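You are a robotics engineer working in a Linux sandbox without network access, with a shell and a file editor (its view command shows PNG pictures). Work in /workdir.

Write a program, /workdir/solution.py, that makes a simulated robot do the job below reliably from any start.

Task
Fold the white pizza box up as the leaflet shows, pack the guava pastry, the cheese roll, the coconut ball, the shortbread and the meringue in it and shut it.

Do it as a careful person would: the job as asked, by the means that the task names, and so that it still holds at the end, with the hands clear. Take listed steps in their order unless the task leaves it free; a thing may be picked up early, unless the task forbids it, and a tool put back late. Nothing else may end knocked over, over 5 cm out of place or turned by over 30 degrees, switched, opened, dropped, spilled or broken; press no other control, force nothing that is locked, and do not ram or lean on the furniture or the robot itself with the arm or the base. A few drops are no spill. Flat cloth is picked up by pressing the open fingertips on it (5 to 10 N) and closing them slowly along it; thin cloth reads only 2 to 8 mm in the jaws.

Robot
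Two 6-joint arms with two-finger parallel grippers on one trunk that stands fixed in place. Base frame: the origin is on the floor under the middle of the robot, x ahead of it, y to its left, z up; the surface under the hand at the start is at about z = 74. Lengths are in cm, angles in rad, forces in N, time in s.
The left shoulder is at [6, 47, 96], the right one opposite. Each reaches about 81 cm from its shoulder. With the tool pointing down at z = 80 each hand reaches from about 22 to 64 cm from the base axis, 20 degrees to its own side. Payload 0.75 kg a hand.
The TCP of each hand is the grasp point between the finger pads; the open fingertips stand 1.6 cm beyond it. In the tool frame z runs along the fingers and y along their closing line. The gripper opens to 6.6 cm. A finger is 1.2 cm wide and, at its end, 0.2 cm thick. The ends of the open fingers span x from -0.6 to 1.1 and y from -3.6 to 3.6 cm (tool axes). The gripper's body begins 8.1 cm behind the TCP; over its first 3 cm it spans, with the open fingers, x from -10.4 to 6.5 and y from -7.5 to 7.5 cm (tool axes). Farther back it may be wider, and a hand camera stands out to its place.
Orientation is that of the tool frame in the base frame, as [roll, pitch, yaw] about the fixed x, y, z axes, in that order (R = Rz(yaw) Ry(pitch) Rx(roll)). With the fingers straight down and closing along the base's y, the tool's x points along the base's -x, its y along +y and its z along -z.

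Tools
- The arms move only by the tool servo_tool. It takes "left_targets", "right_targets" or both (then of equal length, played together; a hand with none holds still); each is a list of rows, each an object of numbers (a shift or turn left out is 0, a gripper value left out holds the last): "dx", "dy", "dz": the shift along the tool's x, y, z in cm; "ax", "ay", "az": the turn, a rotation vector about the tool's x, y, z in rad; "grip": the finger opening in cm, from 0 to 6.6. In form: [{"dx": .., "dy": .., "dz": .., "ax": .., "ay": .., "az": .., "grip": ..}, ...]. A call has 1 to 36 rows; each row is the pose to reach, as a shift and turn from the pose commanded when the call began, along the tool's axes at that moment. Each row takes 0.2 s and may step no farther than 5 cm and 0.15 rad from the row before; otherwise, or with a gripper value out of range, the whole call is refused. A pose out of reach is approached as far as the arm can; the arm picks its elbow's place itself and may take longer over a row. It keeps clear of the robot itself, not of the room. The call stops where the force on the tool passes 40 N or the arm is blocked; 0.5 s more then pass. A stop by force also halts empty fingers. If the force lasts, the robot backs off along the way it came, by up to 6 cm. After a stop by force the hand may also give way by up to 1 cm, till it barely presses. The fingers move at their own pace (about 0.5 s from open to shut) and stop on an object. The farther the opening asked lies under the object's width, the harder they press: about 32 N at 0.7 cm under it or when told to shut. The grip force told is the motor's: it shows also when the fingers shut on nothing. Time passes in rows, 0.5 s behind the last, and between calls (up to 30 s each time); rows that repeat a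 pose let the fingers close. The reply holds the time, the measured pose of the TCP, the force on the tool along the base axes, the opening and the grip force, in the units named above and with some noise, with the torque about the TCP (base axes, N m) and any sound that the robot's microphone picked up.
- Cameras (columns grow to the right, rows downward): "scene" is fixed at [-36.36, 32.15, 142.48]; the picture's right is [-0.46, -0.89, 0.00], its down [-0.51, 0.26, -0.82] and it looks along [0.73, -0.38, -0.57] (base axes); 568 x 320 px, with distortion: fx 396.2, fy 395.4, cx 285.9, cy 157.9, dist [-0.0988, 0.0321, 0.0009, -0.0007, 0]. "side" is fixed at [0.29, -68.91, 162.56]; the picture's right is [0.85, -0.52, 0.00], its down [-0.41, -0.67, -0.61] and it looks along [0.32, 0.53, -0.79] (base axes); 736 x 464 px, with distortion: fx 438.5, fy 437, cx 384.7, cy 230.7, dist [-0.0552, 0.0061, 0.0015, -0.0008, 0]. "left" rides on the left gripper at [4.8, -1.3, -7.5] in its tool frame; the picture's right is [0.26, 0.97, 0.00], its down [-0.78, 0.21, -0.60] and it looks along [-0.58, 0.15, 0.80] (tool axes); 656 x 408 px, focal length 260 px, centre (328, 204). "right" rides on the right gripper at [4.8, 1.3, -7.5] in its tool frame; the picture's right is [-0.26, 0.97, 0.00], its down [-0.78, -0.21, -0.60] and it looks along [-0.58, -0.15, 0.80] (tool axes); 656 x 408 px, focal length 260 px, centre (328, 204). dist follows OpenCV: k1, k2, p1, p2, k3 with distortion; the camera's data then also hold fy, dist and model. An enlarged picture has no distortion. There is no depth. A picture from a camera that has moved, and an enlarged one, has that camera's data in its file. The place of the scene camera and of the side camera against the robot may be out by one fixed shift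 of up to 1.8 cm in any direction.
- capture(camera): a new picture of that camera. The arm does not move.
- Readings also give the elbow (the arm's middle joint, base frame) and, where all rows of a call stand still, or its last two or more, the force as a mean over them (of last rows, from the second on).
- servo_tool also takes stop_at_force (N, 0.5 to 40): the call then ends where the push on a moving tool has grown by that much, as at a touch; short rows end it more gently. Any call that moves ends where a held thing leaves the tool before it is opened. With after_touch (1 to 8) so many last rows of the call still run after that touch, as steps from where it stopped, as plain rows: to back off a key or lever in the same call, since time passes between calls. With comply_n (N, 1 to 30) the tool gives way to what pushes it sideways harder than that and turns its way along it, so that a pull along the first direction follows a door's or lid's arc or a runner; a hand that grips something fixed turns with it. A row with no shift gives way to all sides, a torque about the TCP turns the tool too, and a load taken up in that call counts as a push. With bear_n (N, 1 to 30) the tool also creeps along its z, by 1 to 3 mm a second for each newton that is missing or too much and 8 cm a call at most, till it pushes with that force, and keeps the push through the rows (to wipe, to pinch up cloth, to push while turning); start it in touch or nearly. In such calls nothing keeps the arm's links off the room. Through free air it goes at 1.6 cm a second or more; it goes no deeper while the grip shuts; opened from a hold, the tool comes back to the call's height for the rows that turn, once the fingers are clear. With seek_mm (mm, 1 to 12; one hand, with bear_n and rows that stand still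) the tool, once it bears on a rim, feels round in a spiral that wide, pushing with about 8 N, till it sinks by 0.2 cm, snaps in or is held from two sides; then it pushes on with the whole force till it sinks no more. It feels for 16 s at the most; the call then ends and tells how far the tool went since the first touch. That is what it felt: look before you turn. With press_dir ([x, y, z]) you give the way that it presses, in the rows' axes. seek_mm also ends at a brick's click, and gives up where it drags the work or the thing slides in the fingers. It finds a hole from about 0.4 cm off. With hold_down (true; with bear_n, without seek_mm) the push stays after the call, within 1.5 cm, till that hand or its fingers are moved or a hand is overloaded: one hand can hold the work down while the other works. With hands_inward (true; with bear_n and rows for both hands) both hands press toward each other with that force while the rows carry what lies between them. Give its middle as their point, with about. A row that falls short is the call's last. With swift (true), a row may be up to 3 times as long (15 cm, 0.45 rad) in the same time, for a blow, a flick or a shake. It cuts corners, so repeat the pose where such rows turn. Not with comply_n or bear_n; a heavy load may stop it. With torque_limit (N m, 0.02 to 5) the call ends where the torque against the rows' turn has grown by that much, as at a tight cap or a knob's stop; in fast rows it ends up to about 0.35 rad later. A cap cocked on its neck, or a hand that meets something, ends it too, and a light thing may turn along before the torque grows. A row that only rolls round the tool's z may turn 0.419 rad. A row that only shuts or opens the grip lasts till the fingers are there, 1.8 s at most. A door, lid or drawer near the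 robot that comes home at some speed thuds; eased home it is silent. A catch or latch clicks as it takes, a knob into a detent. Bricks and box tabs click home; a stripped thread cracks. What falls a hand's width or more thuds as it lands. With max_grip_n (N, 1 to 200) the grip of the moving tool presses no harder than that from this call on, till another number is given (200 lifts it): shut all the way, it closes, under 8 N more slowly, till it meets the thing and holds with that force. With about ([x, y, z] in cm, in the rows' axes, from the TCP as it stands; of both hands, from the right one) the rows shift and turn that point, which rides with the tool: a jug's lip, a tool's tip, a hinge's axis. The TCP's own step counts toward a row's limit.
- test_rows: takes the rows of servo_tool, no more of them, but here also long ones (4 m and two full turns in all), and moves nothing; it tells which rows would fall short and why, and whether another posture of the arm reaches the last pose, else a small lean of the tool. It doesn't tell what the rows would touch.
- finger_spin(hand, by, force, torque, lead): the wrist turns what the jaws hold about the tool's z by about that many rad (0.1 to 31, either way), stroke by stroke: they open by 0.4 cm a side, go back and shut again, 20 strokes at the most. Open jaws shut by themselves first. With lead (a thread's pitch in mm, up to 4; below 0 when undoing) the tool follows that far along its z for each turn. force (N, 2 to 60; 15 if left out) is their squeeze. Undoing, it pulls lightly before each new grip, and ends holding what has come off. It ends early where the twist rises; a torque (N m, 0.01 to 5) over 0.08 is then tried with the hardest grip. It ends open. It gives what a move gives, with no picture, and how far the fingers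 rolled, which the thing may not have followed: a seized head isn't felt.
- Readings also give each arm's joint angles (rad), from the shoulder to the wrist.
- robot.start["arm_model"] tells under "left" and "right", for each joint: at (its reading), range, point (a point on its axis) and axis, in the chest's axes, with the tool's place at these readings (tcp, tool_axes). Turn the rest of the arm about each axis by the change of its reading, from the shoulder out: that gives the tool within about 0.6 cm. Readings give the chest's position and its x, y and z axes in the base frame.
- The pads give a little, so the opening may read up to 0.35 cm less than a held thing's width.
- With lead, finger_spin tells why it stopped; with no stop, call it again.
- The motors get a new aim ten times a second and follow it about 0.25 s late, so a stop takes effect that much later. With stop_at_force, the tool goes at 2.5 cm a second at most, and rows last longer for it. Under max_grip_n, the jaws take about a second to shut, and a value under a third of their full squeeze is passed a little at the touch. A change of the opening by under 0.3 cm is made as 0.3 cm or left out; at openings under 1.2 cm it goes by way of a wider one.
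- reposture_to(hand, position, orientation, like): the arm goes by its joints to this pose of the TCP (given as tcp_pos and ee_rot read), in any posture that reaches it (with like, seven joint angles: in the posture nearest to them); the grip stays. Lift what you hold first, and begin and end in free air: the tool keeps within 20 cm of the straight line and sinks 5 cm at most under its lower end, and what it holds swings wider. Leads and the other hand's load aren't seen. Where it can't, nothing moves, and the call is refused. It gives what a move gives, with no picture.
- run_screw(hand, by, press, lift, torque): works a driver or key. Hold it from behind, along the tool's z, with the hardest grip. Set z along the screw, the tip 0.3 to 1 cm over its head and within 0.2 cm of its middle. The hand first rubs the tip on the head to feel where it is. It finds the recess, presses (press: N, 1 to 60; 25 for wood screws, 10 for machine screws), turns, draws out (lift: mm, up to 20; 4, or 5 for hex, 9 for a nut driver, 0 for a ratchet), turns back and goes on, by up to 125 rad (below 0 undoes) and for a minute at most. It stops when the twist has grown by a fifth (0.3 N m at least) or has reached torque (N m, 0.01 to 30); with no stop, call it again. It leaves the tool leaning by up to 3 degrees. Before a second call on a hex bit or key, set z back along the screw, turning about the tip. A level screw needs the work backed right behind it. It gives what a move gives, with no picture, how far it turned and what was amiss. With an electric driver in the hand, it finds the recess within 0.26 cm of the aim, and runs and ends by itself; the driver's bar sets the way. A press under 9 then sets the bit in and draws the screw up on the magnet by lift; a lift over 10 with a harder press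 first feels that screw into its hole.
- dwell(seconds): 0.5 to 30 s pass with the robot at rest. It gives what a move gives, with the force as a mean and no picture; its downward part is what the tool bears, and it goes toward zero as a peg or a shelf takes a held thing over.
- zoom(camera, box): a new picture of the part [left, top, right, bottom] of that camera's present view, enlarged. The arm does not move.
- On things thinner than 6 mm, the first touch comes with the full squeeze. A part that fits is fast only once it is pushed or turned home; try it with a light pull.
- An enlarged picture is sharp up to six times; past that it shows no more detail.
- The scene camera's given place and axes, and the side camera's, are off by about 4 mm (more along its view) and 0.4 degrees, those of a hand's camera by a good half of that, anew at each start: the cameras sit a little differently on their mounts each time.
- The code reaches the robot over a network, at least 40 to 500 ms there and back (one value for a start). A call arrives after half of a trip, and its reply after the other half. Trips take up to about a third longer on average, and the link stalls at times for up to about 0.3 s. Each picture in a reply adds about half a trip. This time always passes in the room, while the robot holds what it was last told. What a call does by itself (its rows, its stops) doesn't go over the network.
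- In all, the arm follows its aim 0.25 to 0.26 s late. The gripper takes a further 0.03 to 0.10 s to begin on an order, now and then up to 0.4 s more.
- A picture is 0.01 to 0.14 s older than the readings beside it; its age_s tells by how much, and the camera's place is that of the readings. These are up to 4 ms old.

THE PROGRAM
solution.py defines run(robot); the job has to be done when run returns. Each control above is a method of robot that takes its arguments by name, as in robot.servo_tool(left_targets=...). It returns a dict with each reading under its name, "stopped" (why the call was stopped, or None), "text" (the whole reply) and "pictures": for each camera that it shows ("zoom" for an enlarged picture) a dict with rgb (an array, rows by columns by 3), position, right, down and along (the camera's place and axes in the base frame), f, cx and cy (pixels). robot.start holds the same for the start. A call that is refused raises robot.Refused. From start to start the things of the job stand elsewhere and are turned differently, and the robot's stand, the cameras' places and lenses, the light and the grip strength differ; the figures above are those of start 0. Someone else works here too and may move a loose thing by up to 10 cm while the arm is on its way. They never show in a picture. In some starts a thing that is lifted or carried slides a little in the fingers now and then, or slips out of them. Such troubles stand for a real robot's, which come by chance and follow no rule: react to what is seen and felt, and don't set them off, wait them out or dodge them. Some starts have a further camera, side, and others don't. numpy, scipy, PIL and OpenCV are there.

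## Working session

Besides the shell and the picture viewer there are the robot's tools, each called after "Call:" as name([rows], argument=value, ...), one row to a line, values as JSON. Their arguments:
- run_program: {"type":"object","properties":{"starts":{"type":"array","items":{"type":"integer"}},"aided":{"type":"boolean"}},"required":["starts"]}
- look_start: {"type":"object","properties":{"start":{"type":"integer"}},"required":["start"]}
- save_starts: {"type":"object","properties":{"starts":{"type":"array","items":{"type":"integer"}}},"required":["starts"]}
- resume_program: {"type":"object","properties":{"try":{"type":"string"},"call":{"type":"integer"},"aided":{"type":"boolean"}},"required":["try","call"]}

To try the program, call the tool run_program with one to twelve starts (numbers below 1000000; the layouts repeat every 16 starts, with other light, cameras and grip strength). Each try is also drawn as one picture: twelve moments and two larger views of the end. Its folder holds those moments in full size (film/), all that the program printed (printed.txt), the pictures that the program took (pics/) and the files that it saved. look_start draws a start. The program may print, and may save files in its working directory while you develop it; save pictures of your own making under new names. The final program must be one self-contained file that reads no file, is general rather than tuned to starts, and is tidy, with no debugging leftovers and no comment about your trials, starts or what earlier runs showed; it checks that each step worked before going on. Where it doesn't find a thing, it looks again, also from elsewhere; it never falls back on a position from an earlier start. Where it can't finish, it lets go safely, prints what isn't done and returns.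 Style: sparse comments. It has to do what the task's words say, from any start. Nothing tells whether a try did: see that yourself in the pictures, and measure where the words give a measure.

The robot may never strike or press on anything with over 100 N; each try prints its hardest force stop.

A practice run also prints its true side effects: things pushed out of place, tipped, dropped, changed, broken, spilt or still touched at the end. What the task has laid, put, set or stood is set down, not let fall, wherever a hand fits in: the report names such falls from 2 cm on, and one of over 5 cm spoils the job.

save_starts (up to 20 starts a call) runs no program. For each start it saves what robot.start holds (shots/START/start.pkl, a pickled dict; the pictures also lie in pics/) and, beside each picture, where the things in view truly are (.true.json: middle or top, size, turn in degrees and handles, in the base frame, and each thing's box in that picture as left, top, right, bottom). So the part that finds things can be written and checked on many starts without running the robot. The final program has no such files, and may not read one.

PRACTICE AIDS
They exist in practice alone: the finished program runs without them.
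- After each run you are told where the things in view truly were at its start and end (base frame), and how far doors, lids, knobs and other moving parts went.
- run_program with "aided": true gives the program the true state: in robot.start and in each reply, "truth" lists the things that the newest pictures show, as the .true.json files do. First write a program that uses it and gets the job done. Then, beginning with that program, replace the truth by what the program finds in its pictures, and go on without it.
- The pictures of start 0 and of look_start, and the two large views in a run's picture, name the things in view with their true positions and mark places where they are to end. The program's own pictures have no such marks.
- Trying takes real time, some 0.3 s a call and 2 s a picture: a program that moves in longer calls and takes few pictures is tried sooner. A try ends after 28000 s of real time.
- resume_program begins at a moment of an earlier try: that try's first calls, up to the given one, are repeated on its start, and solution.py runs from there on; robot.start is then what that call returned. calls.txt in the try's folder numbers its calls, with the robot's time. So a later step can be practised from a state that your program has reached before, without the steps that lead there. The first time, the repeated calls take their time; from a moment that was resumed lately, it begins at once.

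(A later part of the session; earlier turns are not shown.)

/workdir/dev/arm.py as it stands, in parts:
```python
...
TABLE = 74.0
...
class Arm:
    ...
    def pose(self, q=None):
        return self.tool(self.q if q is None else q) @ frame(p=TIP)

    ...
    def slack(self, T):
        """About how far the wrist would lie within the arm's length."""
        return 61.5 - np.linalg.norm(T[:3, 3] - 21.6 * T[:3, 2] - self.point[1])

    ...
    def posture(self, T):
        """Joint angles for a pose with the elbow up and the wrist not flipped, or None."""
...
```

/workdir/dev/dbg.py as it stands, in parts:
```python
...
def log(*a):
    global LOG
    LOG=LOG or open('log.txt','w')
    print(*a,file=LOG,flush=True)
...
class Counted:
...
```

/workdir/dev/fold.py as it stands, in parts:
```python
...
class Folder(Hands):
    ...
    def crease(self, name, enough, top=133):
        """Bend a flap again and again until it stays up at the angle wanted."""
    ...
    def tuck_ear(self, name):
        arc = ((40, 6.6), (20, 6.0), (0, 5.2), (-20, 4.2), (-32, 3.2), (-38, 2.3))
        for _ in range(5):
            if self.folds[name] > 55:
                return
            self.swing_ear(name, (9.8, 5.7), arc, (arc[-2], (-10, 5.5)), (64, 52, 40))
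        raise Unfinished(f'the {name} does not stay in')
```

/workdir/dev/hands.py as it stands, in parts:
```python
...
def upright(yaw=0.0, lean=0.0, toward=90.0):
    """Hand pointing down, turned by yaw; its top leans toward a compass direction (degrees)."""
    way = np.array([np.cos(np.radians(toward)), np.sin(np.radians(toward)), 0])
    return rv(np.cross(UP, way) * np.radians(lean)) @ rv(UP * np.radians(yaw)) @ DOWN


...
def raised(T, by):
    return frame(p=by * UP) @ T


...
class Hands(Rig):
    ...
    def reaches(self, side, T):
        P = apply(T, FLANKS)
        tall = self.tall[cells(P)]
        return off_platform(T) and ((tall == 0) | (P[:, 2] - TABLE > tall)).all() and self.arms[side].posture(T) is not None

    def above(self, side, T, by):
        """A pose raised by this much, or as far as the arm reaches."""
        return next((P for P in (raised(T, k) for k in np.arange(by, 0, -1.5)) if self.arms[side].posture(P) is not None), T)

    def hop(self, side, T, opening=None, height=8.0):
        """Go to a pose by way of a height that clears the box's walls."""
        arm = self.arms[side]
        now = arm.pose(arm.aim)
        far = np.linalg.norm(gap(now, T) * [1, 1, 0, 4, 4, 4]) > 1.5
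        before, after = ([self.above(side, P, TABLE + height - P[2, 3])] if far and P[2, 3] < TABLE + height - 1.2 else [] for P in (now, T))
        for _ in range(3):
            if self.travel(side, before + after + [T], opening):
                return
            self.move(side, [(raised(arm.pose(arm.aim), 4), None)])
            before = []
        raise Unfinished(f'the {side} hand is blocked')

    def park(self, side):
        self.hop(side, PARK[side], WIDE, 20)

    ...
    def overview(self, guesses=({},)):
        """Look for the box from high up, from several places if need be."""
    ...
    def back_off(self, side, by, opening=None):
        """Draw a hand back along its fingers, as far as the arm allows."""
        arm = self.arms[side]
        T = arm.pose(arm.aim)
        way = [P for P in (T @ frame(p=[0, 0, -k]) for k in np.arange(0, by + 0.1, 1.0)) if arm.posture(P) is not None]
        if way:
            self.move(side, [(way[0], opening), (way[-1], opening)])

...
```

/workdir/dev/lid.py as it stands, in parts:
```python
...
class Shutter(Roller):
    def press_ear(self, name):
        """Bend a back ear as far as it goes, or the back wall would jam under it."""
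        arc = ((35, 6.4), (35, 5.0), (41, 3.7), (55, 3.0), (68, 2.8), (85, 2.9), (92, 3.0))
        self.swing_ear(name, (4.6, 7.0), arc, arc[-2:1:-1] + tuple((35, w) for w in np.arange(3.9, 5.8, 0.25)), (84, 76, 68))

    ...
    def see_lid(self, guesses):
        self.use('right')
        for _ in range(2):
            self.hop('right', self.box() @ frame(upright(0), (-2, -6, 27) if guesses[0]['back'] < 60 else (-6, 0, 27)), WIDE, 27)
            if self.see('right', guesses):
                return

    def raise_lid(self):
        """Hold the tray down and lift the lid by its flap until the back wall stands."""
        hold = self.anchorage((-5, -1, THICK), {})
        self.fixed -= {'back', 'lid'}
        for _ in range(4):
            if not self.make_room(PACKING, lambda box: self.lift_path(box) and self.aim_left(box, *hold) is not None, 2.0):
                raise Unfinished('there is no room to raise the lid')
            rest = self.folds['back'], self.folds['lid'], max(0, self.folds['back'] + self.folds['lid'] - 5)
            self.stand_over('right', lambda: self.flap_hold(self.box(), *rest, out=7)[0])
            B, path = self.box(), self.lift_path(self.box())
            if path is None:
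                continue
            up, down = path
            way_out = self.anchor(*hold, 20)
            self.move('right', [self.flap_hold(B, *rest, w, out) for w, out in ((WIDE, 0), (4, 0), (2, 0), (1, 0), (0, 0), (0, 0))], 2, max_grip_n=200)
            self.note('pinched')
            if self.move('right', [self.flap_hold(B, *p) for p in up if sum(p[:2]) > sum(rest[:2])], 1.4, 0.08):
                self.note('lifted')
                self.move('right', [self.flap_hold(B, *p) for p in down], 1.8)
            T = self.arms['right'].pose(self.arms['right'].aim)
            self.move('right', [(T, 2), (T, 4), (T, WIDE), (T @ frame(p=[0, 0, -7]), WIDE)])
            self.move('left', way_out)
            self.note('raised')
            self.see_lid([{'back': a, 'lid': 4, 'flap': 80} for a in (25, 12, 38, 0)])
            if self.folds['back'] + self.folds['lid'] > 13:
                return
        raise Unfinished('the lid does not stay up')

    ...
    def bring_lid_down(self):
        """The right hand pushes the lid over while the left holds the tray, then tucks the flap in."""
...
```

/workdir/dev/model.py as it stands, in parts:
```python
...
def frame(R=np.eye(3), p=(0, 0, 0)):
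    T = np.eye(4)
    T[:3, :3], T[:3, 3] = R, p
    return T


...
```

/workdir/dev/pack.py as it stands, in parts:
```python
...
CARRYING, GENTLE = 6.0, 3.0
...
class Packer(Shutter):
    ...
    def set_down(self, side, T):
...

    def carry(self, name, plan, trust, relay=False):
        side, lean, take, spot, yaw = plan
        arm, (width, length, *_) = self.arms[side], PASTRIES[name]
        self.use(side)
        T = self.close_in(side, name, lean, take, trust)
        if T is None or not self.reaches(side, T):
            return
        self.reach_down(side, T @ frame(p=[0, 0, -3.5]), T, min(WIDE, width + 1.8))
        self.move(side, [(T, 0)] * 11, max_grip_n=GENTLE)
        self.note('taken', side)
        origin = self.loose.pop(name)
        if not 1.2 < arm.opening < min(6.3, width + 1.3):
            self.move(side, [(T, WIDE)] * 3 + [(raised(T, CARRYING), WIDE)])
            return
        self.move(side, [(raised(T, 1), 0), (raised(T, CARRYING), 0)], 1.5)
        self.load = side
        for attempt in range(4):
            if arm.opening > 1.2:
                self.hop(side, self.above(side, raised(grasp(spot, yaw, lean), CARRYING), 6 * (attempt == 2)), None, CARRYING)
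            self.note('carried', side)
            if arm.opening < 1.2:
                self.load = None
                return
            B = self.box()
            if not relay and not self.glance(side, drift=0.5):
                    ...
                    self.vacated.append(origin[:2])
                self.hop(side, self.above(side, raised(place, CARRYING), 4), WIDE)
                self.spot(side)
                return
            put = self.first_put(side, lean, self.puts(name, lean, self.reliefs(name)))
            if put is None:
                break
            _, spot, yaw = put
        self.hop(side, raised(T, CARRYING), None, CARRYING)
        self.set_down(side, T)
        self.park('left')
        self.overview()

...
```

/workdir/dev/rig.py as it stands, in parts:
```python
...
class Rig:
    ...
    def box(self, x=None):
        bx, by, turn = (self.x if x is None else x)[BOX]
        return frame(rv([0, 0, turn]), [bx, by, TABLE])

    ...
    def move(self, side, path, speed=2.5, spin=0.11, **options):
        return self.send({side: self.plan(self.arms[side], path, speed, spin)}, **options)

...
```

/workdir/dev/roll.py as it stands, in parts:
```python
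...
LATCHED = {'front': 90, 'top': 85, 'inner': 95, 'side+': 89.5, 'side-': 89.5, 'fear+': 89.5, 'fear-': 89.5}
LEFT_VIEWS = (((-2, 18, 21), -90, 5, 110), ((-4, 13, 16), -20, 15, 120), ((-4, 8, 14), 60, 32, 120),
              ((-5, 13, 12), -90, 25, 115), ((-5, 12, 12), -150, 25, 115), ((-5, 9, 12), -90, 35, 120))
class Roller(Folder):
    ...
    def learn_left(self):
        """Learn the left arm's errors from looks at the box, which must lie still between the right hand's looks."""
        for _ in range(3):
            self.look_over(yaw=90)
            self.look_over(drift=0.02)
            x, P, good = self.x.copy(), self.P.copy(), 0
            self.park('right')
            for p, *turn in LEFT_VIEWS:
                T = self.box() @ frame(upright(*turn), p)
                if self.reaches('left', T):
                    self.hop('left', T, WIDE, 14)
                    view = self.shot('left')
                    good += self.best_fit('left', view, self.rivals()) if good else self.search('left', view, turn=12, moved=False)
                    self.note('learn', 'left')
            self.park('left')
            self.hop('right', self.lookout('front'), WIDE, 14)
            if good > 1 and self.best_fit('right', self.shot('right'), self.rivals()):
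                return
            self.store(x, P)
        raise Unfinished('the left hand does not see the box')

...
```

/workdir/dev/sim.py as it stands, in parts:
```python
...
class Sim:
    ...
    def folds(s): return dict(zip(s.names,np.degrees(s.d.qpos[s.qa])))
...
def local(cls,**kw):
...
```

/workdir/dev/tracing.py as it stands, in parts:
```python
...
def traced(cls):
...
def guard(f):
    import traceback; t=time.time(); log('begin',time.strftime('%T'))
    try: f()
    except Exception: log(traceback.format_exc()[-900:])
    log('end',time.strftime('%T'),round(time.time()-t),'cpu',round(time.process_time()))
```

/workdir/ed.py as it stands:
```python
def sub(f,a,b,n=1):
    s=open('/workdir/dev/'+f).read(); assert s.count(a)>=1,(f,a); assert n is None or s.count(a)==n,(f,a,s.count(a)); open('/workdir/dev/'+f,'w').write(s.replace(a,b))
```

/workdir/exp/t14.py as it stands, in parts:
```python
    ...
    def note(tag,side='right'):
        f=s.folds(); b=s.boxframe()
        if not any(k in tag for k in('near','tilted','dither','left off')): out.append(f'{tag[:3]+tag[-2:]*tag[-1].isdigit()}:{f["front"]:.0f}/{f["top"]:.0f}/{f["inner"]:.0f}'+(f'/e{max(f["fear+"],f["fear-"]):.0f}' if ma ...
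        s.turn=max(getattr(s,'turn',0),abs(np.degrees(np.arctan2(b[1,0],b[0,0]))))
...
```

```bash
cd /workdir; cat > dev/job.py <<'EOF'
from pack import *


class Job(Packer):
    def fold_sides(self):
        for name in ('side+', 'side-'):
            self.crease(name, 78, 147)

    def fold_ears(self):
        for name in ('fear+', 'bear+', 'bear-', 'fear-'):
            self.tuck_ear(name)

    def fold_front(self):
        self.crease('top', 73)
        if self.folds['inner'] > self.folds['top']:
            self.crease('top', 80)
        self.crease('front', 33)

    def fold_lid(self):
        for name in ('wing-', 'wing+', 'flap'):
            self.crease(name, 83)
        for name in ('bear+', 'bear-'):
            self.press_ear(name)

    def retreat(self):
        """Put down what is held, and bring both hands up and away from the box."""
        if self.load:
            self.put_back()
        for side in ('left', 'right'):
            if self.arms[side].pose()[2, 3] < TABLE + 9:
                self.back_off(side, 7, WIDE if side == 'right' else None)
            self.park(side)

    def work(self):
        """Do the steps in turn, each again after a fresh look if it fails. Gives what is not done."""
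        steps = [('finding the box', self.survey), ('folding the sides up', self.fold_sides),
                 ('folding the ears in', self.fold_ears), ('raising the front wall', self.fold_front),
                 ('rolling the front wall in', self.roll_in), ('creasing the wings and the flap', self.fold_lid),
                 ('raising the lid', self.raise_lid), ('packing the pastries', self.pack), ('shutting the lid', self.shut_lid)]
        troubles = (Unfinished, OutOfReach, self.robot.Refused)
        failures = 0
        while steps and failures < 3:
            try:
                if failures:
                    self.retreat()
                    self.overview()
                steps[0][1]()
                self.note('DONE ' + steps[0][0])
                steps, failures = steps[1:], 0
            except troubles as trouble:
                print(f'{steps[0][0]}: {trouble}')
                self.note(f'TROUBLE {steps[0][0]}: {trouble!r}')
                failures += 1
        try:
            self.retreat()
        except troubles as trouble:
            print(f'clearing the hands: {trouble}')
        return [name for name, _ in steps]


def run(robot):
    left = Job(robot).work()
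    print('Not done: ' + ', '.join(left) if left else 'The box is folded, packed and shut.')
EOF
python3 - <<'EOF'
from ed import sub
sub('pack.py',"""        self.load = side
        for attempt""","""        self.load, self.origin = side, T
        for attempt""")
sub('pack.py',"""        self.hop(side, raised(T, CARRYING), None, CARRYING)
        self.set_down(side, T)
        self.park('left')""","""        self.put_back()
        self.park('left')""")
sub('pack.py',"""    def carry(self, name, plan""","""    def put_back(self):
        self.hop(self.load, raised(self.origin, CARRYING), None, CARRYING)
        self.set_down(self.load, self.origin)

    def carry(self, name, plan""")
sub('lid.py',"""        for _ in range(4):
            self.bring_lid_down()""","""        self.see_lid([{'back': self.folds['back']}])
        for _ in range(4):
            self.bring_lid_down()""")
EOF
cat > solution.py <<'EOF'
import sys; sys.path[:0]=['/workdir/dev','/workdir/exp']
from tracing import *
from job import *
def run(robot):
    g=traced(Job)(Counted(robot))
    guard(lambda: log('LEFT',g.work()))
EOF
ls exp; cat exp/t14.py; cat dev/sim.py
```

```text
__pycache__
col.py
crush.py
ear.py
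find.py
hold.py
ideal.py
leanmap.py
leanmap2.py
map1.py
pack1.py
pry2.py
pry3.py
pry4.py
pry5.py
pry6.py
pry7.py
pry8.py
reach.py
relook.py
roll.py
roll2.py
roll3.py
roll4.py
spot1.py
spot2.py
t1.py
t10.py
t11.py
t12.py
t13.py
t14.py
t15.py
t2.py
t3.py
t4.py
t5.py
t6.py
t7.py
t8.py
t9.py
ti.py
import sys; sys.path[:0]=['/workdir/dev']
import dbg,sim,time
from tracing import *
from roll import *
from multiprocessing import Pool
def make(mu=.45,side=(84,82),top=70,inner=0,front=36,ears=68,err=(0,0,0),cls=Roller,box=(35,-21,0),strength={'inner':1.1},muf=.62,**kw):
    s,g=sim.local(cls,muc=mu,mu=muf,box=box,rest={'side+':side[0],'side-':side[1],'fear+':ears,'fear-':ears,'bear+':62,'bear-':62,'front':front,'top':top,'inner':inner},
        peaks={'side+':160,'side-':160,**({'top':150} if top>60 else {}),**({'inner':150} if inner>60 else {})},strength=strength,**kw)
    see=g.see
    def look(*a,**k): see(); g.x[BOX]+=np.array(err)*[1,1,np.pi/180]; return True
    g.see=g.glance=look; g.shot=lambda side:None; g.search=lambda *a,**k:True; g.best_fit=lambda *a:True; g.learn_left=lambda:g.park('left')
    g.park('left'); g.stand_over('right',lambda:g.lookout('front'),height=11); s.T0=s.d.time
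    return s,g
def job(a):
    s,g=make(**a); out=[]
    def note(tag,side='right'):
        f=s.folds(); b=s.boxframe()
        if not any(k in tag for k in('near','tilted','dither','left off')): out.append(f'{tag[:3]+tag[-2:]*tag[-1].isdigit()}:{f["front"]:.0f}/{f["top"]:.0f}/{f["inner"]:.0f}'+(f'/e{max(f["fear+"],f["fear-"]):.0f}' if max(f["fear+"],f["fear-"])>104 else ''))
        s.turn=max(getattr(s,'turn',0),abs(np.degrees(np.arctan2(b[1,0],b[0,0]))))
    g.note=note
    try: g.roll_once()
    except Exception as e: out.append(repr(e))
    return f'{list(a.values())} clicks {g.clicks} turn {s.turn:.0f} {s.touch or ""} '+' '.join(out)
if __name__=='__main__':
    if len(sys.argv)>2:
        s,g=make(cls=traced(Roller),**eval(f'dict({sys.argv[1]})')); exec(sys.argv[2])
    else:
        for r in Pool(2).imap(job,eval(sys.argv[1])): print(r,flush=True)
"""Local stand-in built from my own measurements; for designing motions only."""
import mujoco, pickle, copy
from arm import *
from util import truth as layout_truth
def fmt(v): return ' '.join(f'{x:.6g}' for x in np.ravel(v))
def quat(R): q=Rot.from_matrix(R).as_quat(); return fmt(np.r_[q[3],q[:3]])
FING=[(x,y,z) for z,xs,ys in((1.6,(-.21,.8),(0,.2)),(-3.4,(-1.96,1.79),(.47,2.4)),(-5,(-2.4,2.1),(.62,3.0)),(-8,(-2.4,2.0),(.9,3.0))) for x in xs for y in ys]
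class Refused(Exception): pass
class Sim:
    Refused=Refused
    def __init__(s,start=11,box=(39.5,-35,0),rest={},k=.8,mu=.62,mut=.45,muc=.45,kear=None,klid=None,extra='',soft=.5,peaks={},strength={'inner':1.1},lock=(),load=0):
        st=pickle.load(open(f'/workdir/shots/{start}/start.pkl','rb')); s.start=st
        s.arms={a:Arm(a,st) for a in('left','right')}
        meshes=''.join(f'<mesh name="{n}" vertex="{fmt([[x/100,y/100,z/100] for x,y in v[3] for z in(-.14,.14)])}"/>' for n,v in PANELS.items())
        meshes+=''.join(f'<mesh name="f{g}" vertex="{fmt(np.array(FING)*[1,g,1]/100)}"/>' for g in(1,-1))
        s.k={}
        PARTS={'base':[[(-11.15,-9.65),(11.15,-9.65),(11.15,8.75),(-11.15,8.75)]]+[[(a,c),(b,c),(b,d),(a,d)] for a,b,c,d in((-11.15,11.15,9.2,9.65),(-4.34,4.34,8.75,9.2),(7.96,11.15,8.75,9.2),(-11.15,-7.96,8.75,9.2))],
               'inner':[PANELS['inner'][3]]+[[(g*4.4,19.6),(g*7.9,19.6),(g*7.75,20.02),(g*4.55,20.02)] for g in(1,-1)]}
        for n,ps in PARTS.items(): meshes+=''.join(f'<mesh name="{n}{i}" vertex="{fmt([[x/100,y/100,z/100] for x,y in p for z in(-.14,.14)])}"/>' for i,p in enumerate(ps))
        def geoms(n): return ''.join(f'<geom name="{m if i else n}" type="mesh" mesh="{m}" density="1800" friction="{muc}" contype="1" conaffinity="3"/>' for i,m in enumerate([f'{n}{i}' for i in range(len(PARTS[n]))] if n in PARTS else [n]))
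        def panel(n):
            par,pt,way,poly=PANELS[n]; j='<freejoint name="box"/>'
            if par:
                a=np.array(poly); on=a[abs((a-pt)@way)<.12]; ln=np.ptp(on@[way[1],-way[0]])
                s.k[n]=kk=(kear if kear and 'ear' in n else klid if klid and n in('back','lid') else k*ln/18.8*strength.get(n,1))*0.573
                j=f'<joint name="{n}" pos="{fmt([pt[0]/100,pt[1]/100,0])}" axis="{way[1]} {-way[0]} 0" stiffness="{kk}" damping="{kk*.012}" armature="4e-4" range="-.7 2.7" frictionloss="{5 if n in lock else kk*.026}" solreffriction="0.003 1" solimpfriction=".999 .999 .001"/>'
            pos=f'pos="{box[0]/100} {box[1]/100} 0.7414" quat="{quat(rv([0,0,np.radians(box[2])]))}"' if not par else ''
            return f'<body name="{n}" {pos}>{j}{geoms(n)}'+(f'<geom type="sphere" size=".001" mass="{load*9.81}" contype="0" conaffinity="0"/>' if load and not par else '')+''.join(panel(c) for c in PANELS if PANELS[c][0]==n)+'</body>'
        def armxml(a):
            A=s.arms[a]; x=''
            for i in range(6):
                K=STIFFNESS[i]/100; J=[.3,.8,.6,.1,.3,.02][i]
                x+=f'<body gravcomp="1"><inertial pos="{fmt(A.point[i]/100)}" mass=".05" diaginertia="1e-4 1e-4 1e-4"/><joint name="{a}{i}" pos="{fmt(A.point[i]/100)}" axis="{fmt(A.axis[i])}" ref="{A.at[i]}" armature="{J}" damping="{2*np.sqrt(K*J)*1.2}" frictionloss="{K*A.band[i]*.8}" solreffriction="0.004 1" solimpfriction=".99 .99 .001"/>'
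            c=f'contype="2" conaffinity="7" priority="1" friction="{mu}"'
            x+=f'<body name="{a}hand" gravcomp="1" pos="{fmt(A.home[:3,3]/100)}" quat="{quat(A.home[:3,:3])}"><geom name="{a}palm" type="box" size=".035 .075 .015" pos="-0.005 0 -.096" mass=".3" {c}/><geom name="{a}cam" type="box" size=".014 .014 .014" pos=".051 {.013 if a=="right" else -.013} -.085" mass=".01" {c}/><geom name="{a}dcam" type="box" size=".033 .024 .024" pos="-.072 0 -.122" mass=".01" {c}/><geom name="{a}back" type="box" size=".035 .035 .06" pos="0 0 -.17" mass=".01" {c}/>'
            for g in(1,-1): x+=f'<body name="{a}f{g}" gravcomp="1"><joint name="{a}f{g}" type="slide" axis="0 {g} 0" armature=".5" damping="80" frictionloss=".5"/><geom name="{a}f{g}" type="mesh" mesh="f{g}" mass=".05" {c}/></body>'
            return x+'</body>'*7
        xml=f'''<mujoco><compiler angle="radian"/><option timestep="0.001" gravity="0 0 -1" integrator="implicitfast" cone="elliptic" impratio="10"><flag multiccd="enable"/></option>
<default><geom solref="0.004 1" solimp=".95 .99 .001"/></default><asset>{meshes}</asset><worldbody><geom name="table" type="plane" size="2 2 .1" pos="0 0 .74" priority="2" friction="{mut}" contype="4" conaffinity="3"/>
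<geom name="platform" type="box" size=".15 .7 .04" pos="0.01 0 .87" contype="4" conaffinity="3"/>{extra}{panel('base')}{armxml('left')}{armxml('right')}</worldbody>
<contact>{''.join(f'<exclude body1="{a}f1" body2="{a}f-1"/>' for a in s.arms)}</contact><equality>{''.join(f'<joint joint1="{a}f1" joint2="{a}f-1" solref="0.003 1" solimp=".99 .99 .001"/>' for a in s.arms)}</equality></mujoco>'''
        s.m=m=mujoco.MjModel.from_xml_string(xml); s.d=d=mujoco.MjData(m)
        s.names=[n for n in PANELS if n!='base']; s.qa=np.array([m.joint(n).qposadr[0] for n in s.names])
        s.ji=np.array([m.joint(n).id for n in s.names]); s.k0=m.jnt_stiffness[s.ji].copy(); s.soft=soft; s.hook=None
        s.peak=np.array([np.radians((peaks.get(n) or (rest[n]+7.5)/.57) if rest.get(n) else 16.5) for n in s.names])
        d.qpos[s.qa]=[np.radians(rest.get(n,0)) for n in s.names]
        s.J={a:(np.array([m.joint(f'{a}{i}').qposadr[0] for i in range(6)]),np.array([m.joint(f'{a}{i}').dofadr[0] for i in range(6)])) for a in s.arms}
        s.G={a:(np.array([m.joint(f'{a}f{g}').qposadr[0] for g in(1,-1)]),np.array([m.joint(f'{a}f{g}').dofadr[0] for g in(1,-1)])) for a in s.arms}
        s.cmd={}; s.grip={}; s.gcur={}; s.gmax={}; s.gf={}; s.tau={}; s.T={}
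        for a,A in s.arms.items():
            d.qpos[s.J[a][0]]=A.q; d.qpos[s.G[a][0]]=.033; s.cmd[a]=A.q.copy(); s.grip[a]=s.gcur[a]=6.6; s.gmax[a]=32; s.T[a]=A.chain(A.q)[0]
        s.n=0; s.frames=[]; s.touch={}; s.locked=False; s.step(100)
    def put(s,a,q):
        s.d.qpos[s.J[a][0]]=q; s.cmd[a]=q.copy(); s.T[a]=s.arms[a].chain(q)[0]
    def step(s,n,to={}):
        m,d=s.m,s.d; q0={a:s.cmd[a].copy() for a in to}
        for i in range(n//2):
            for a in s.arms:
                if a in to: s.cmd[a]=q0[a]+(to[a]-q0[a])*(2*i+2)/n
                s.tau[a]=d.qfrc_applied[s.J[a][1]]=STIFFNESS/100*(s.cmd[a]-d.qpos[s.J[a][0]])
                s.gcur[a]+=min(.026,max(-.026 if s.gmax[a]>=8 else -.004,s.grip[a]-s.gcur[a]))
                s.gf[a]=f=min(32,max(-s.gmax[a],46*(s.gcur[a]-200*d.qpos[s.G[a][0][0]]))); d.qfrc_applied[s.G[a][1]]=f
            if i%5==0:
                s.peak=np.maximum(s.peak,d.qpos[s.qa])
                m.qpos_spring[s.qa]=r=.53*(s.peak-np.radians(16.5)); m.jnt_stiffness[s.ji]=s.k0*np.radians(16.5)/(s.peak-r)
            mujoco.mj_step(m,d,2)
            if s.hook and i%50==49: s.hook(s)
        for c in s.contacts():
            if any(k in c[0]+c[1] for k in('palm','cam','tback','platform')) or('left' in c[0]+c[1] and 'right' in c[0]+c[1]): s.touch[c[:2]]=max(s.touch.get(c[:2],0),c[2])
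        s.frames.append((d.time,d.qpos.copy()))
    def contacts(s,least=.3):
        out={}; f=np.zeros(6)
        for i in range(s.d.ncon):
            c=s.d.contact[i]; mujoco.mj_contactForce(s.m,s.d,i,f); k=(s.m.geom(c.geom1).name,s.m.geom(c.geom2).name); out[k]=out.get(k,0)+f[0]
        return [(*k,round(v,1)) for k,v in out.items() if v>least]
    def forces(s,geom):
        B=s.boxframe(); f=np.zeros(6); out={}
        for i in range(s.d.ncon):
            c=s.d.contact[i]; n=(s.m.geom(c.geom1).name,s.m.geom(c.geom2).name)
            if geom in n:
                mujoco.mj_contactForce(s.m,s.d,i,f); w=B[:3,:3].T@(c.frame.reshape(3,3).T@f[:3])*(1 if n[0]==geom else -1); o=n[1] if n[0]==geom else n[0]
                if f[0]>.05: e=out.setdefault(o,[np.zeros(3),np.zeros(3),0,np.zeros(3)]); e[0]+=w; e[1]+=apply(inv(B),c.pos*100)*f[0]; e[2]+=f[0]; e[3]+=B[:3,:3].T@c.frame[:3]*(1 if n[0]==geom else -1)*f[0]
        return {o:(e[0],e[1]/e[2],e[3]/e[2]) for o,e in out.items()}
    def folds(s): return dict(zip(s.names,np.degrees(s.d.qpos[s.qa])))
    def boxframe(s):
        b=s.d.body('base'); return frame(b.xmat.reshape(3,3).copy(),b.xpos*100)@frame(p=[0,0,-.14])
    def wrench(s,a):
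        J=s.arms[a].chain(s.d.qpos[s.J[a][0]])[1]*np.array([.01]*3+[1]*3)[:,None]; return -np.linalg.solve(J.T,s.tau[a])
    def reply(s,stopped=None):
        r={'stopped':stopped,'text':stopped or '','clock':s.d.time,'pictures':{}}
        for a,A in s.arms.items():
            q=s.d.qpos[s.J[a][0]]; T=A.chain(q)[0]; w=s.wrench(a)
            r.update({a+'_tcp_pos':T[:3,3],a+'_ee_rot':Rot.from_matrix(T[:3,:3]).as_euler('xyz'),a+'_joint angles':np.insert(q,2,0),a+'_wrist_force':w[:3],a+'_ft_torque':w[3:],a+'_opening':round(200*s.d.qpos[s.G[a][0][0]],2),a+'_grip_force':round(max(0,-s.gf[a]),1)})
        f=s.folds()
        if not s.locked and f['top']>80 and f['top']+f['inner']>176 and f['front']>85: s.locked=True; r['text']+='\nheard: click'
        B=s.boxframe(); r['truth']=[{'name':'white pizza box','centre':np.round(B[:3,3]+[0,0,.14],1).tolist(),'yaw':np.degrees(np.arctan2(B[1,0],B[0,0]))+180,'tilt':round(np.degrees(np.arccos(min(1,B[2,2]))))}]
        from dbg import NAMES
        f=s.folds(); r['truth']+=[{'name':'white pizza box '+k,'now':float(f[v])} for k,v in NAMES.items()]
        return r
    def dwell(s,seconds): s.step(int(seconds*1000)); return s.reply()
    def servo_tool(s,left_targets=None,right_targets=None,max_grip_n=None,**kw):
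        s.n+=1; rows={a:r for a,r in(('left',left_targets),('right',right_targets)) if r}; T0={a:s.T[a] for a in rows}
        for a in rows:
            if max_grip_n: s.gmax[a]=min(32,max_grip_n)
            P=[frame()]+[frame(rv([r['ax'],r['ay'],r['az']]),[r['dx'],r['dy'],r['dz']]) for r in rows[a]]
            for p,q in zip(P,P[1:]):
                e=gap(p,q)
                if np.linalg.norm(e[:3])>5 or np.linalg.norm(e[3:])>.15 or len(P)>37: raise Refused(str(e))
        for k in range(len(next(iter(rows.values())))):
            to={}
            for a in rows:
                r=rows[a][k]; s.T[a]=T0[a]@frame(rv([r['ax'],r['ay'],r['az']]),[r['dx'],r['dy'],r['dz']]); to[a]=s.arms[a].invert(s.T[a],s.cmd[a])[0]; s.grip[a]=r['grip']
            s.step(200,to)
            for a in rows:
                J=s.arms[a].chain(s.d.qpos[s.J[a][0]])[1]*np.array([.01]*3+[1]*3)[:,None]
                if np.linalg.norm(np.linalg.solve(J.T,s.tau[a]-(s.m.dof_damping*s.d.qvel)[s.J[a][1]])[:3])>45:
                    for b in rows: s.put(b,s.d.qpos[s.J[b][0]].copy())
                    s.step(400); return s.reply('force limit')
        s.step(400); return s.reply()
    def film(s,times,views=((0,0),),name='/workdir/v.png',centre=(0,8,5),scale=11,size=260,cols=6):
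        d=mujoco.MjData(s.m); tiles=[]; ts=np.array([f[0] for f in s.frames]); B0=None
        for t in times:
            d.qpos[:]=s.frames[abs(ts-t).argmin()][1]; mujoco.mj_kinematics(s.m,d); b=d.body('base')
            if B0 is None: B0=frame(rv([0,0,np.arctan2(b.xmat[3],b.xmat[0])]),[*(b.xpos[:2]*100),74])
            for az,el in views:
                im=np.full((size,size,3),255,np.uint8); R=rv([0,0,np.radians(az)])@rv([0,np.radians(el),0]); ex,ey=R[:,1]*-1,-R[:,2]
                px=lambda P:(np.c_[(P-centre)@ex,(P-centre)@ey]*scale*8+size*4).astype(np.int32)
                if el==0: cv2.line(im,(0,int(size/2+centre[2]*scale)),(size,int(size/2+centre[2]*scale)),(0,160,160))
                def body(n,P,col):
                    b=d.body(n); cv2.polylines(im,[cv2.convexHull(px(apply(inv(B0)@frame(b.xmat.reshape(3,3),b.xpos*100),P)))],True,col,1,cv2.LINE_AA,3)
                for n,v in PANELS.items(): body(n,[[x,y,z] for x,y in v[3] for z in(-.14,.14)],(200,120,0) if 'ear' in n else (170,170,170) if 'side' in n else (0,150,0) if 'wing' in n else (0,0,0))
                for a,col in(('right',(220,0,0)),('left',(0,0,220))):
                    for g in(1,-1): body(f'{a}f{g}',np.array(FING)*[1,g,1],col)
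                    body(a+'hand',[[x,y,z] for x in(-4,3) for y in(-7.5,7.5) for z in(-11.1,-8.1)],col); body(a+'hand',[[x,y,z] for x in(-10.4,-4) for y in(-2.4,2.4) for z in(-14.6,-9.8)],col)
                cv2.putText(im,f'{t:.1f}',(3,12),0,.4,(0,0,0)); im[-1]=im[:,-1]=0; tiles.append(im)
        while len(tiles)%cols: tiles.append(tiles[0]*0+255)
        cv2.imwrite(name,np.vstack([np.hstack(tiles[i:i+cols]) for i in range(0,len(tiles),cols)])[...,::-1])
def local(cls,**kw):
    import dbg
    dbg.LOG=__import__('sys').stdout; dbg.save=lambda g:None
    s=Sim(**kw); s.start=dict(s.start,**s.reply()); g=cls(s)
    from rig import BOX,FOLD,FOLDS
    def look(*a,**k):
        B=s.boxframe(); g.x[BOX]=[B[0,3],B[1,3],np.arctan2(B[1,0],B[0,0])]; f=s.folds(); g.x[FOLD]=[f[n] for n in FOLDS]; g.seen=(None,None); return True
    g.look=g.see=look; look(); g.room=np.full((170,320),50.); g.table_edge=15.; g.robot=s; return s,g
```

```bash
cd /workdir; python3 -m pyflakes dev/job.py 2>&1 | head -3; cat > exp/t16.py <<'EOF'
import sys; sys.path[:0]=['/workdir/dev']
import dbg,sim,time
from tracing import *
from job import *
def make(cls,box=(39,-27,5),mu=.45,muf=.62,**kw):
    s,g=sim.local(cls,muc=mu,mu=muf,box=box,**kw)
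    see=g.see
    def look(*a,**k): return see()
    g.see=g.glance=look; g.shot=lambda side:None; g.search=lambda *a,**k:True; g.best_fit=lambda *a:True
    g.survey=lambda:None; g.pack=lambda:None; g.keep=lambda:None
    return s,g
s,g=make(traced(Job),**eval(f'dict({sys.argv[1]})'))
guard(lambda: log('LEFT',g.work(),s.touch))
EOF
(timeout 560 python3 exp/t16.py "box=(39,-27,5)" > /tmp/a.txt 2>&1 &) ; timeout 560 python3 exp/t16.py "box=(36,-26,-20),rest={'side+':85,'side-':85,'fear+':65,'fear-':65,'bear+':65,'bear-':65}" > /tmp/b.txt 2>&1; sleep 3; grep -E "DONE|TROUBLE|LEFT|Error|end" /tmp/a.txt /tmp/b.txt | cut -c1-260; tail -3 /tmp/a.txt /tmp/b.txt | cut -c1-250
```

```text
python3.13: No module named pyflakes
/tmp/a.txt:DONE finding the box #0 t0 r (-5.8 16.2 24.5) (-6.4 9.6 24.7) e(0.0 0.0 0.0) F(0 0 0) w6.60/0 box(39.0 -27.0 5.0 0.0 0.0) 
/tmp/a.txt:DONE folding the sides up #61 t212 r (-15.4 -0.1 8.3) (-8.8 -0.1 8.3) e(0.0 -0.0 -0.0) F(8 5 -5) w6.60/0 box(44.2 -29.5 -2.6 0.0 0.0) side+=67 side-=68
/tmp/b.txt:DONE finding the box #0 t0 r (-8.9 12.3 24.5) (-6.7 6.1 24.7) e(0.0 0.0 0.0) F(0 0 0) w6.60/0 box(36.0 -26.0 -20.0 0.0 0.0) side+=85 side-=85 fear+=65 fear-=65 bear+=65 bear-=65
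/tmp/b.txt:DONE folding the sides up #0 t0 r (-8.9 12.3 24.5) (-6.7 6.1 24.7) e(0.0 0.0 0.0) F(0 0 0) w6.60/0 box(36.0 -26.0 -20.0 0.0 0.0) side+=85 side-=85 fear+=65 fear-=65 bear+=65 bear-=65
/tmp/b.txt:DONE folding the ears in #0 t0 r (-8.9 12.3 24.5) (-6.7 6.1 24.7) e(0.0 0.0 0.0) F(0 0 0) w6.60/0 box(36.0 -26.0 -20.0 0.0 0.0) side+=85 side-=85 fear+=65 fear-=65 bear+=65 bear-=65
/tmp/b.txt:DONE raising the front wall #43 t153 r (0.1 10.2 10.3) (0.1 3.6 10.3) e(0.0 -0.0 -0.0) F(7 10 -0) w6.60/0 box(33.2 -32.6 -18.1 0.0 0.0) front=40 top=62 side+=72 side-=72 fear+=67 fear-=67 bear+=63 bear-=63
/tmp/b.txt:TROUBLE rolling the front wall in: OutOfReach('left hand: [34.4 -3.2 98.6]') #53 t177 r (-3.7 -24.0 28.0) (-3.2 -30.6 28.0) e(0.0 -0.0 0.0) F(2 1 -7) w6.60/0 box(35.3 -21.0 -3.9 0.0 0.0) front=32 top=63 side+=83 side-=72 fear+=75 fear-=65 bear+=63 b
/tmp/b.txt:TROUBLE rolling the front wall in: OutOfReach('left hand: [34.3 -2.6 98.7]') #54 t178 r (-3.7 -24.0 28.0) (-3.2 -30.6 28.0) e(0.0 -0.0 0.0) F(2 1 -7) w6.60/0 box(35.3 -21.0 -3.9 0.0 0.0) front=32 top=63 side+=83 side-=72 fear+=75 fear-=65 bear+=63 b
/tmp/b.txt:TROUBLE rolling the front wall in: OutOfReach('left hand: [ 34.   -0.3 102.2]') #59 t181 r (-3.7 -24.0 28.0) (-3.2 -30.6 28.0) e(0.0 -0.0 0.0) F(2 1 -7) w6.60/0 box(35.3 -21.0 -3.9 0.0 0.0) front=32 top=63 side+=83 side-=72 fear+=75 fear-=65 bear+=6
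/tmp/b.txt:LEFT ['rolling the front wall in', 'creasing the wings and the flap', 'raising the lid', 'packing the pastries', 'shutting the lid'] {}
/tmp/b.txt:end 13:47:50 35 cpu 35tail: option used in invalid context -- 3
```

```bash
cd /workdir; sleep 60; grep -E "DONE|TROUBLE|LEFT|Error|end" /tmp/a.txt | cut -c1-260; grep -B6 -m1 TROUBLE /tmp/b.txt | cut -c1-200; cat > exp/t17.py <<'EOF'
import sys; sys.path[:0]=['/workdir/dev']
import dbg,sim,time
from tracing import *
from job import *
s,g=sim.local(Job,box=(35.3,-21,-3.9))
a=g.arms['left']
print(a.range.round(2), a.q.round(2))
print('park',a.posture(PARK['left']).round(2))
for p,*turn in LEFT_VIEWS:
    T=g.box()@frame(upright(*turn),p); q=a.posture(T); print(p,turn,T[:3,3].round(1),None if q is None else q.round(2),round(a.slack(T),1))
EOF
python3 exp/t17.py
```

```text
DONE finding the box #0 t0 r (-5.8 16.2 24.5) (-6.4 9.6 24.7) e(0.0 0.0 0.0) F(0 0 0) w6.60/0 box(39.0 -27.0 5.0 0.0 0.0) 
DONE folding the sides up #61 t212 r (-15.4 -0.1 8.3) (-8.8 -0.1 8.3) e(0.0 -0.0 -0.0) F(8 5 -5) w6.60/0 box(44.2 -29.5 -2.6 0.0 0.0) side+=67 side-=68
DONE folding the ears in #73 t253 r (-8.5 12.5 7.9) (-9.7 6.0 7.3) e(-0.0 0.0 0.0) F(-2 -2 -6) w6.60/0 box(44.6 -29.5 -2.5 0.0 0.0) side+=67 side-=68 fear+=68 fear-=62 bear+=64 bear-=59
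DONE raising the front wall #116 t386 r (0.1 10.0 10.3) (0.1 3.4 10.3) e(-0.0 -0.0 -0.0) F(12 7 0) w6.60/0 box(44.0 -33.2 -0.4 0.0 0.0) front=40 top=63 side+=69 side-=68 fear+=67 fear-=64 bear+=64 bear-=58
TROUBLE rolling the front wall in: OutOfReach('left hand: [34.2 -3.2 98.7]') #130 t417 r (-3.7 -23.9 28.0) (-3.3 -30.5 28.0) e(-0.0 0.0 0.0) F(2 1 -7) w6.60/0 box(35.1 -21.0 -3.5 0.0 0.0) front=33 top=64 side+=69 side-=69 fear+=64 fear-=60 bear+=64 bear-=58 fo
TROUBLE rolling the front wall in: Unfinished('the left hand is blocked') #136 t421 r (-3.7 -23.9 28.0) (-3.3 -30.5 28.0) e(0.0 0.0 0.0) F(2 1 -7) w6.60/0 box(35.1 -21.0 -3.5 0.0 0.0) front=33 top=64 side+=69 side-=69 fear+=64 fear-=60 bear+=64 bear-=58 force 
TROUBLE rolling the front wall in: OutOfReach('left hand: [ 33.5   1.3 104.9]') #141 t424 r (-3.7 -23.9 28.0) (-3.3 -30.5 28.0) e(0.0 0.0 0.0) F(2 1 -6) w6.60/0 box(35.1 -21.0 -3.5 0.0 0.0) front=33 top=64 side+=69 side-=69 fear+=64 fear-=60 bear+=64 bear-=58 
LEFT ['rolling the front wall in', 'creasing the wings and the flap', 'raising the lid', 'packing the pastries', 'shutting the lid'] {}
end 13:48:27 71 cpu 71
tilt      #41 t148 r (-0.0 11.3 1.5) (-0.0 9.1 0.4) e(-0.0 -0.4 -0.3) F(5 10 17) w2.53/0 box(33.4 -32.2 -18.2 0.0 0.0) front=87 top=63 side+=72 side-=72 fear+=107 fear-=107 bear+=63 bear-=63
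up        #42 t152 r (-0.0 15.7 10.3) (-0.0 9.1 10.3) e(-0.0 0.0 0.0) F(-1 -3 -6) w6.60/0 box(33.2 -32.6 -18.1 0.0 0.0) front=40 top=62 side+=72 side-=72 fear+=67 fear-=67 bear+=63 bear-=63
DONE raising the front wall #43 t153 r (0.1 10.2 10.3) (0.1 3.6 10.3) e(0.0 -0.0 -0.0) F(7 10 -0) w6.60/0 box(33.2 -32.6 -18.1 0.0 0.0) front=40 top=62 side+=72 side-=72 fear+=67 fear-=67 bear+=63 bea
carried box #47 t163 r (7.9 -3.0 7.8) (14.5 -3.0 7.8) e(0.0 -0.0 0.0) F(-3 -3 -6) w6.60/0 box(35.3 -21.0 -3.9 0.0 0.0) front=32 top=63 side+=83 side-=72 fear+=75 fear-=65 bear+=63 bear-=63
learn     #52 t177 l (1.2 17.9 21.0) (-5.4 17.9 20.8) e(-0.1 -0.1 -0.1) F(-26 39 -15) w6.60/0 box(35.3 -21.0 -3.9 0.0 0.0) front=32 top=63 side+=83 side-=72 fear+=75 fear-=65 bear+=63 bear-=63
rolling the front wall in: left hand: [34.4 -3.2 98.6]
TROUBLE rolling the front wall in: OutOfReach('left hand: [34.4 -3.2 98.6]') #53 t177 r (-3.7 -24.0 28.0) (-3.2 -30.6 28.0) e(0.0 -0.0 0.0) F(2 1 -7) w6.60/0 box(35.3 -21.0 -3.9 0.0 0.0) front=32 top=
[[-3.05  3.05]
 [-1.82  1.22]
 [ 0.03  3.11]
 [-3.05  3.05]
 [-1.83  2.2 ]
 [-3.05  3.05]] [0.91 0.31 1.27 0.   1.58 0.9 ]
park [ 0.68 -0.11  1.84 -0.    1.41 -0.2 ]
(-2, 18, 21) [-90, 5, 110] [34.5 -2.9 95. ] [ 1.05  0.84  0.56  0.02  1.65 -0.59] 2.2
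(-4, 13, 16) [-20, 15, 120] [32.2 -7.8 90. ] [ 1.12  0.79  0.86 -0.    1.24  0.7 ] 4.4
(-4, 8, 14) [60, 32, 120] [ 31.9 -12.7  88. ] [ 1.17  0.74  1.1  -0.04  0.74  2.17] 6.8
(-5, 13, 12) [-90, 25, 115] [31.2 -7.7 86. ] [ 1.13  0.66  1.26  0.04  0.79 -0.53] 9.5
(-5, 12, 12) [-150, 25, 115] [31.1 -8.7 86. ] [ 1.14  0.69  1.22  0.03  0.8  -1.56] 8.6
(-5, 9, 12) [-90, 35, 120] [ 30.9 -11.7  86. ] [ 1.19  0.7   1.26 -0.07  0.58 -0.4 ] 9.5
```

```bash
cd /workdir; python3 - <<'EOF'
from ed import sub
sub('roll.py',"((-2, 18, 21), -90, 5, 110)","((-3, 19, 19), -90, 13, 110)")
sub('roll.py',"if self.reaches('left', T):\n                    self.hop","if self.arms['left'].slack(T) > 3.5 and self.reaches('left', T):\n                    self.hop")
sub('hands.py',"""np.arange(by, 0, -1.5)) if self.arms[side].posture(P) is not None), T)""","""np.arange(by, 0, -1.5))
                     if self.arms[side].slack(P) > 1 and self.arms[side].posture(P) is not None), T)""")
sub('hands.py',"self.move(side, [(raised(arm.pose(arm.aim), 4), None)])","self.move(side, [(self.above(side, arm.pose(arm.aim), 4), None)])")
EOF
(timeout 560 python3 exp/t16.py "box=(39,-27,5),strength={'inner':.85}" > /tmp/a.txt 2>&1 &) ; timeout 560 python3 exp/t16.py "box=(36,-26,-20),rest={'side+':85,'side-':85,'fear+':65,'fear-':65,'bear+':65,'bear-':65}" > /tmp/b.txt 2>&1; sleep 45; grep -E "DONE|TROUBLE|LEFT|Error|end" /tmp/a.txt /tmp/b.txt | cut -c1-280
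```

```text
/tmp/a.txt:DONE finding the box #0 t0 r (-5.8 16.2 24.5) (-6.4 9.6 24.7) e(0.0 0.0 0.0) F(0 0 0) w6.60/0 box(39.0 -27.0 5.0 0.0 0.0) 
/tmp/a.txt:DONE folding the sides up #61 t212 r (-15.4 -0.1 8.3) (-8.8 -0.1 8.3) e(0.0 -0.0 -0.0) F(8 5 -5) w6.60/0 box(44.2 -29.6 -2.5 0.0 0.0) side+=67 side-=68
/tmp/a.txt:DONE folding the ears in #73 t253 r (-8.5 12.5 7.9) (-9.7 6.0 7.3) e(-0.0 0.0 0.0) F(-2 -2 -6) w6.60/0 box(44.6 -29.5 -2.4 0.0 0.0) side+=67 side-=68 fear+=67 fear-=62 bear+=65 bear-=59
/tmp/a.txt:DONE raising the front wall #107 t358 r (0.1 10.0 10.3) (0.1 3.4 10.3) e(0.0 -0.0 -0.0) F(12 7 0) w6.60/0 box(44.2 -32.3 -0.8 0.0 0.0) front=36 inner=68 side+=62 side-=62 fear+=66 fear-=62 bear+=64 bear-=58
/tmp/a.txt:DONE rolling the front wall in #199 t536 r (-3.5 9.4 17.0) (-3.5 2.8 17.0) e(-0.0 0.0 -0.0) F(8 10 2) w6.60/0 box(35.4 -22.1 -4.4 0.0 0.0) front=44 top=34 inner=68 side+=72 side-=72 fear+=71 fear-=70 bear+=64 bear-=58
/tmp/a.txt:DONE creasing the wings and the flap #298 t844 r (-3.1 -7.3 10.0) (-6.7 -12.8 10.5) e(0.0 0.0 0.0) F(-1 -1 -7) w6.60/0 box(39.4 -19.5 -11.9 0.0 0.0) front=36 top=32 inner=66 flap=81 side+=67 side-=67 fear+=69 fear-=68 bear+=73 bear-=51 wing+=81 wing-=79
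/tmp/a.txt:DONE raising the lid #312 t887 r (-1.9 -2.7 27.0) (-1.9 -9.3 27.0) e(0.1 -0.0 0.0) F(9 10 6) w6.60/0 box(31.6 -9.4 0.2 0.0 0.0) front=35 top=32 inner=66 back=22 lid=6 flap=80 side+=69 side-=66 fear+=65 fear-=68 bear+=72 bear-=60 wing+=81 wing-=79
/tmp/a.txt:DONE packing the pastries #312 t887 r (-1.9 -2.7 27.0) (-1.9 -9.3 27.0) e(0.1 -0.0 0.0) F(9 10 6) w6.60/0 box(31.6 -9.4 0.2 0.0 0.0) front=35 top=32 inner=66 back=22 lid=6 flap=80 side+=69 side-=66 fear+=65 fear-=68 bear+=72 bear-=60 wing+=81 wing-=79
/tmp/a.txt:TROUBLE shutting the lid: OutOfReach('right hand: [31.9 21.7 88.5]') #330 t944 r (0.2 -2.9 17.1) (0.2 -2.9 17.1) e(0.2 -0.0 0.0) F(-12 -22 -2) w-0.00/0 box(32.0 39.1 -0.2 0.0 0.0) front=34 top=35 inner=71 back=42 lid=21 flap=80 side+=70 side-=66 fear+=72 fear-=75 bear+
/tmp/a.txt:TROUBLE shutting the lid: OutOfReach('right hand: [ 29.9  15.4 101. ]') #334 t955 r (-1.8 -46.1 29.0) (-1.8 -52.7 29.0) e(0.0 -0.0 0.0) F(-8 -8 -6) w6.60/0 box(32.0 39.2 -0.3 0.0 0.0) front=34 top=35 inner=71 back=22 lid=9 flap=80 side+=70 side-=66 fear+=72 fear-=75 be
/tmp/a.txt:TROUBLE shutting the lid: OutOfReach('right hand: [ 29.9  15.4 101. ]') #337 t959 r (-1.8 -46.1 29.0) (-1.8 -52.7 29.0) e(0.1 -0.0 -0.0) F(-8 -8 -6) w6.60/0 box(32.0 39.2 -0.3 0.0 0.0) front=34 top=35 inner=71 back=22 lid=9 flap=80 side+=70 side-=66 fear+=72 fear-=75 b
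/tmp/a.txt:LEFT ['shutting the lid'] {('rightpalm', 'flap'): np.float64(8.8)}
/tmp/a.txt:end 13:51:59 151 cpu 150
/tmp/b.txt:DONE finding the box #0 t0 r (-8.9 12.3 24.5) (-6.7 6.1 24.7) e(0.0 0.0 0.0) F(0 0 0) w6.60/0 box(36.0 -26.0 -20.0 0.0 0.0) side+=85 side-=85 fear+=65 fear-=65 bear+=65 bear-=65
/tmp/b.txt:DONE folding the sides up #0 t0 r (-8.9 12.3 24.5) (-6.7 6.1 24.7) e(0.0 0.0 0.0) F(0 0 0) w6.60/0 box(36.0 -26.0 -20.0 0.0 0.0) side+=85 side-=85 fear+=65 fear-=65 bear+=65 bear-=65
/tmp/b.txt:DONE folding the ears in #0 t0 r (-8.9 12.3 24.5) (-6.7 6.1 24.7) e(0.0 0.0 0.0) F(0 0 0) w6.60/0 box(36.0 -26.0 -20.0 0.0 0.0) side+=85 side-=85 fear+=65 fear-=65 bear+=65 bear-=65
/tmp/b.txt:DONE raising the front wall #43 t153 r (0.1 10.2 10.3) (0.1 3.6 10.3) e(0.0 -0.0 -0.0) F(7 10 -0) w6.60/0 box(33.2 -32.6 -18.1 0.0 0.0) front=40 top=62 side+=72 side-=72 fear+=67 fear-=67 bear+=63 bear-=63
/tmp/b.txt:DONE rolling the front wall in #85 t250 r (-3.1 8.2 17.0) (-3.1 1.6 17.0) e(-0.1 0.0 0.0) F(8 10 2) w6.60/0 box(35.3 -20.8 -4.1 0.0 0.0) front=89 top=94 inner=86 side+=89 side-=89 fear+=89 fear-=89 bear+=63 bear-=63
/tmp/b.txt:DONE creasing the wings and the flap #190 t597 r (-4.5 -6.8 7.3) (-8.2 -12.2 7.9) e(-0.0 0.0 -0.0) F(-2 -1 -7) w6.60/0 box(39.7 -22.2 -8.7 0.0 0.0) front=89 top=97 inner=82 flap=81 side+=90 side-=90 fear+=89 fear-=89 bear+=77 bear-=80 wing+=81 wing-=79
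/tmp/b.txt:DONE raising the lid #204 t640 r (-1.9 -2.6 27.0) (-1.9 -9.2 27.0) e(0.0 -0.0 0.0) F(9 10 6) w6.60/0 box(31.9 -9.7 -0.2 0.0 0.0) front=89 top=94 inner=86 back=15 lid=15 flap=81 side+=89 side-=89 fear+=89 fear-=89 bear+=80 bear-=81 wing+=81 wing-=79
/tmp/b.txt:DONE packing the pastries #204 t640 r (-1.9 -2.6 27.0) (-1.9 -9.2 27.0) e(0.0 -0.0 0.0) F(9 10 6) w6.60/0 box(31.9 -9.7 -0.2 0.0 0.0) front=89 top=94 inner=86 back=15 lid=15 flap=81 side+=89 side-=89 fear+=89 fear-=89 bear+=80 bear-=81 wing+=81 wing-=79
/tmp/b.txt:TROUBLE shutting the lid: Unfinished('the left hand cannot hold the box') #218 t680 r (-8.8 -20.0 26.8) (-11.5 -26.1 26.8) e(-0.3 0.2 -0.2) F(-11 -10 -6) w6.60/0 box(25.6 15.7 23.7 0.0 0.0) front=89 top=94 inner=85 back=15 lid=16 flap=79 side+=89 side-=89 fear+=89 fear
/tmp/b.txt:TROUBLE shutting the lid: OutOfReach('right hand: [ 26.2   9.4 101. ]') #221 t685 r (-12.2 -38.9 29.0) (-14.8 -44.9 29.0) e(0.0 -0.1 -0.0) F(-11 -4 -6) w6.60/0 box(25.6 15.7 23.7 0.0 0.0) front=89 top=94 inner=85 back=15 lid=16 flap=79 side+=89 side-=89 fear+=89 fear-=
/tmp/b.txt:TROUBLE shutting the lid: OutOfReach('right hand: [ 26.2   9.4 101. ]') #224 t690 r (-12.2 -38.8 29.0) (-14.8 -44.8 29.0) e(-0.0 -0.1 -0.0) F(-11 -4 -6) w6.60/0 box(25.6 15.7 23.7 0.0 0.0) front=89 top=95 inner=85 back=15 lid=16 flap=79 side+=89 side-=89 fear+=89 fear-
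/tmp/b.txt:LEFT ['shutting the lid'] {('leftdcam', 'flap'): np.float64(3.2), ('rightpalm', 'flap'): np.float64(1.4), ('leftdcam', 'rightpalm'): np.float64(1.1)}
/tmp/b.txt:end 13:51:19 111 cpu 110
```

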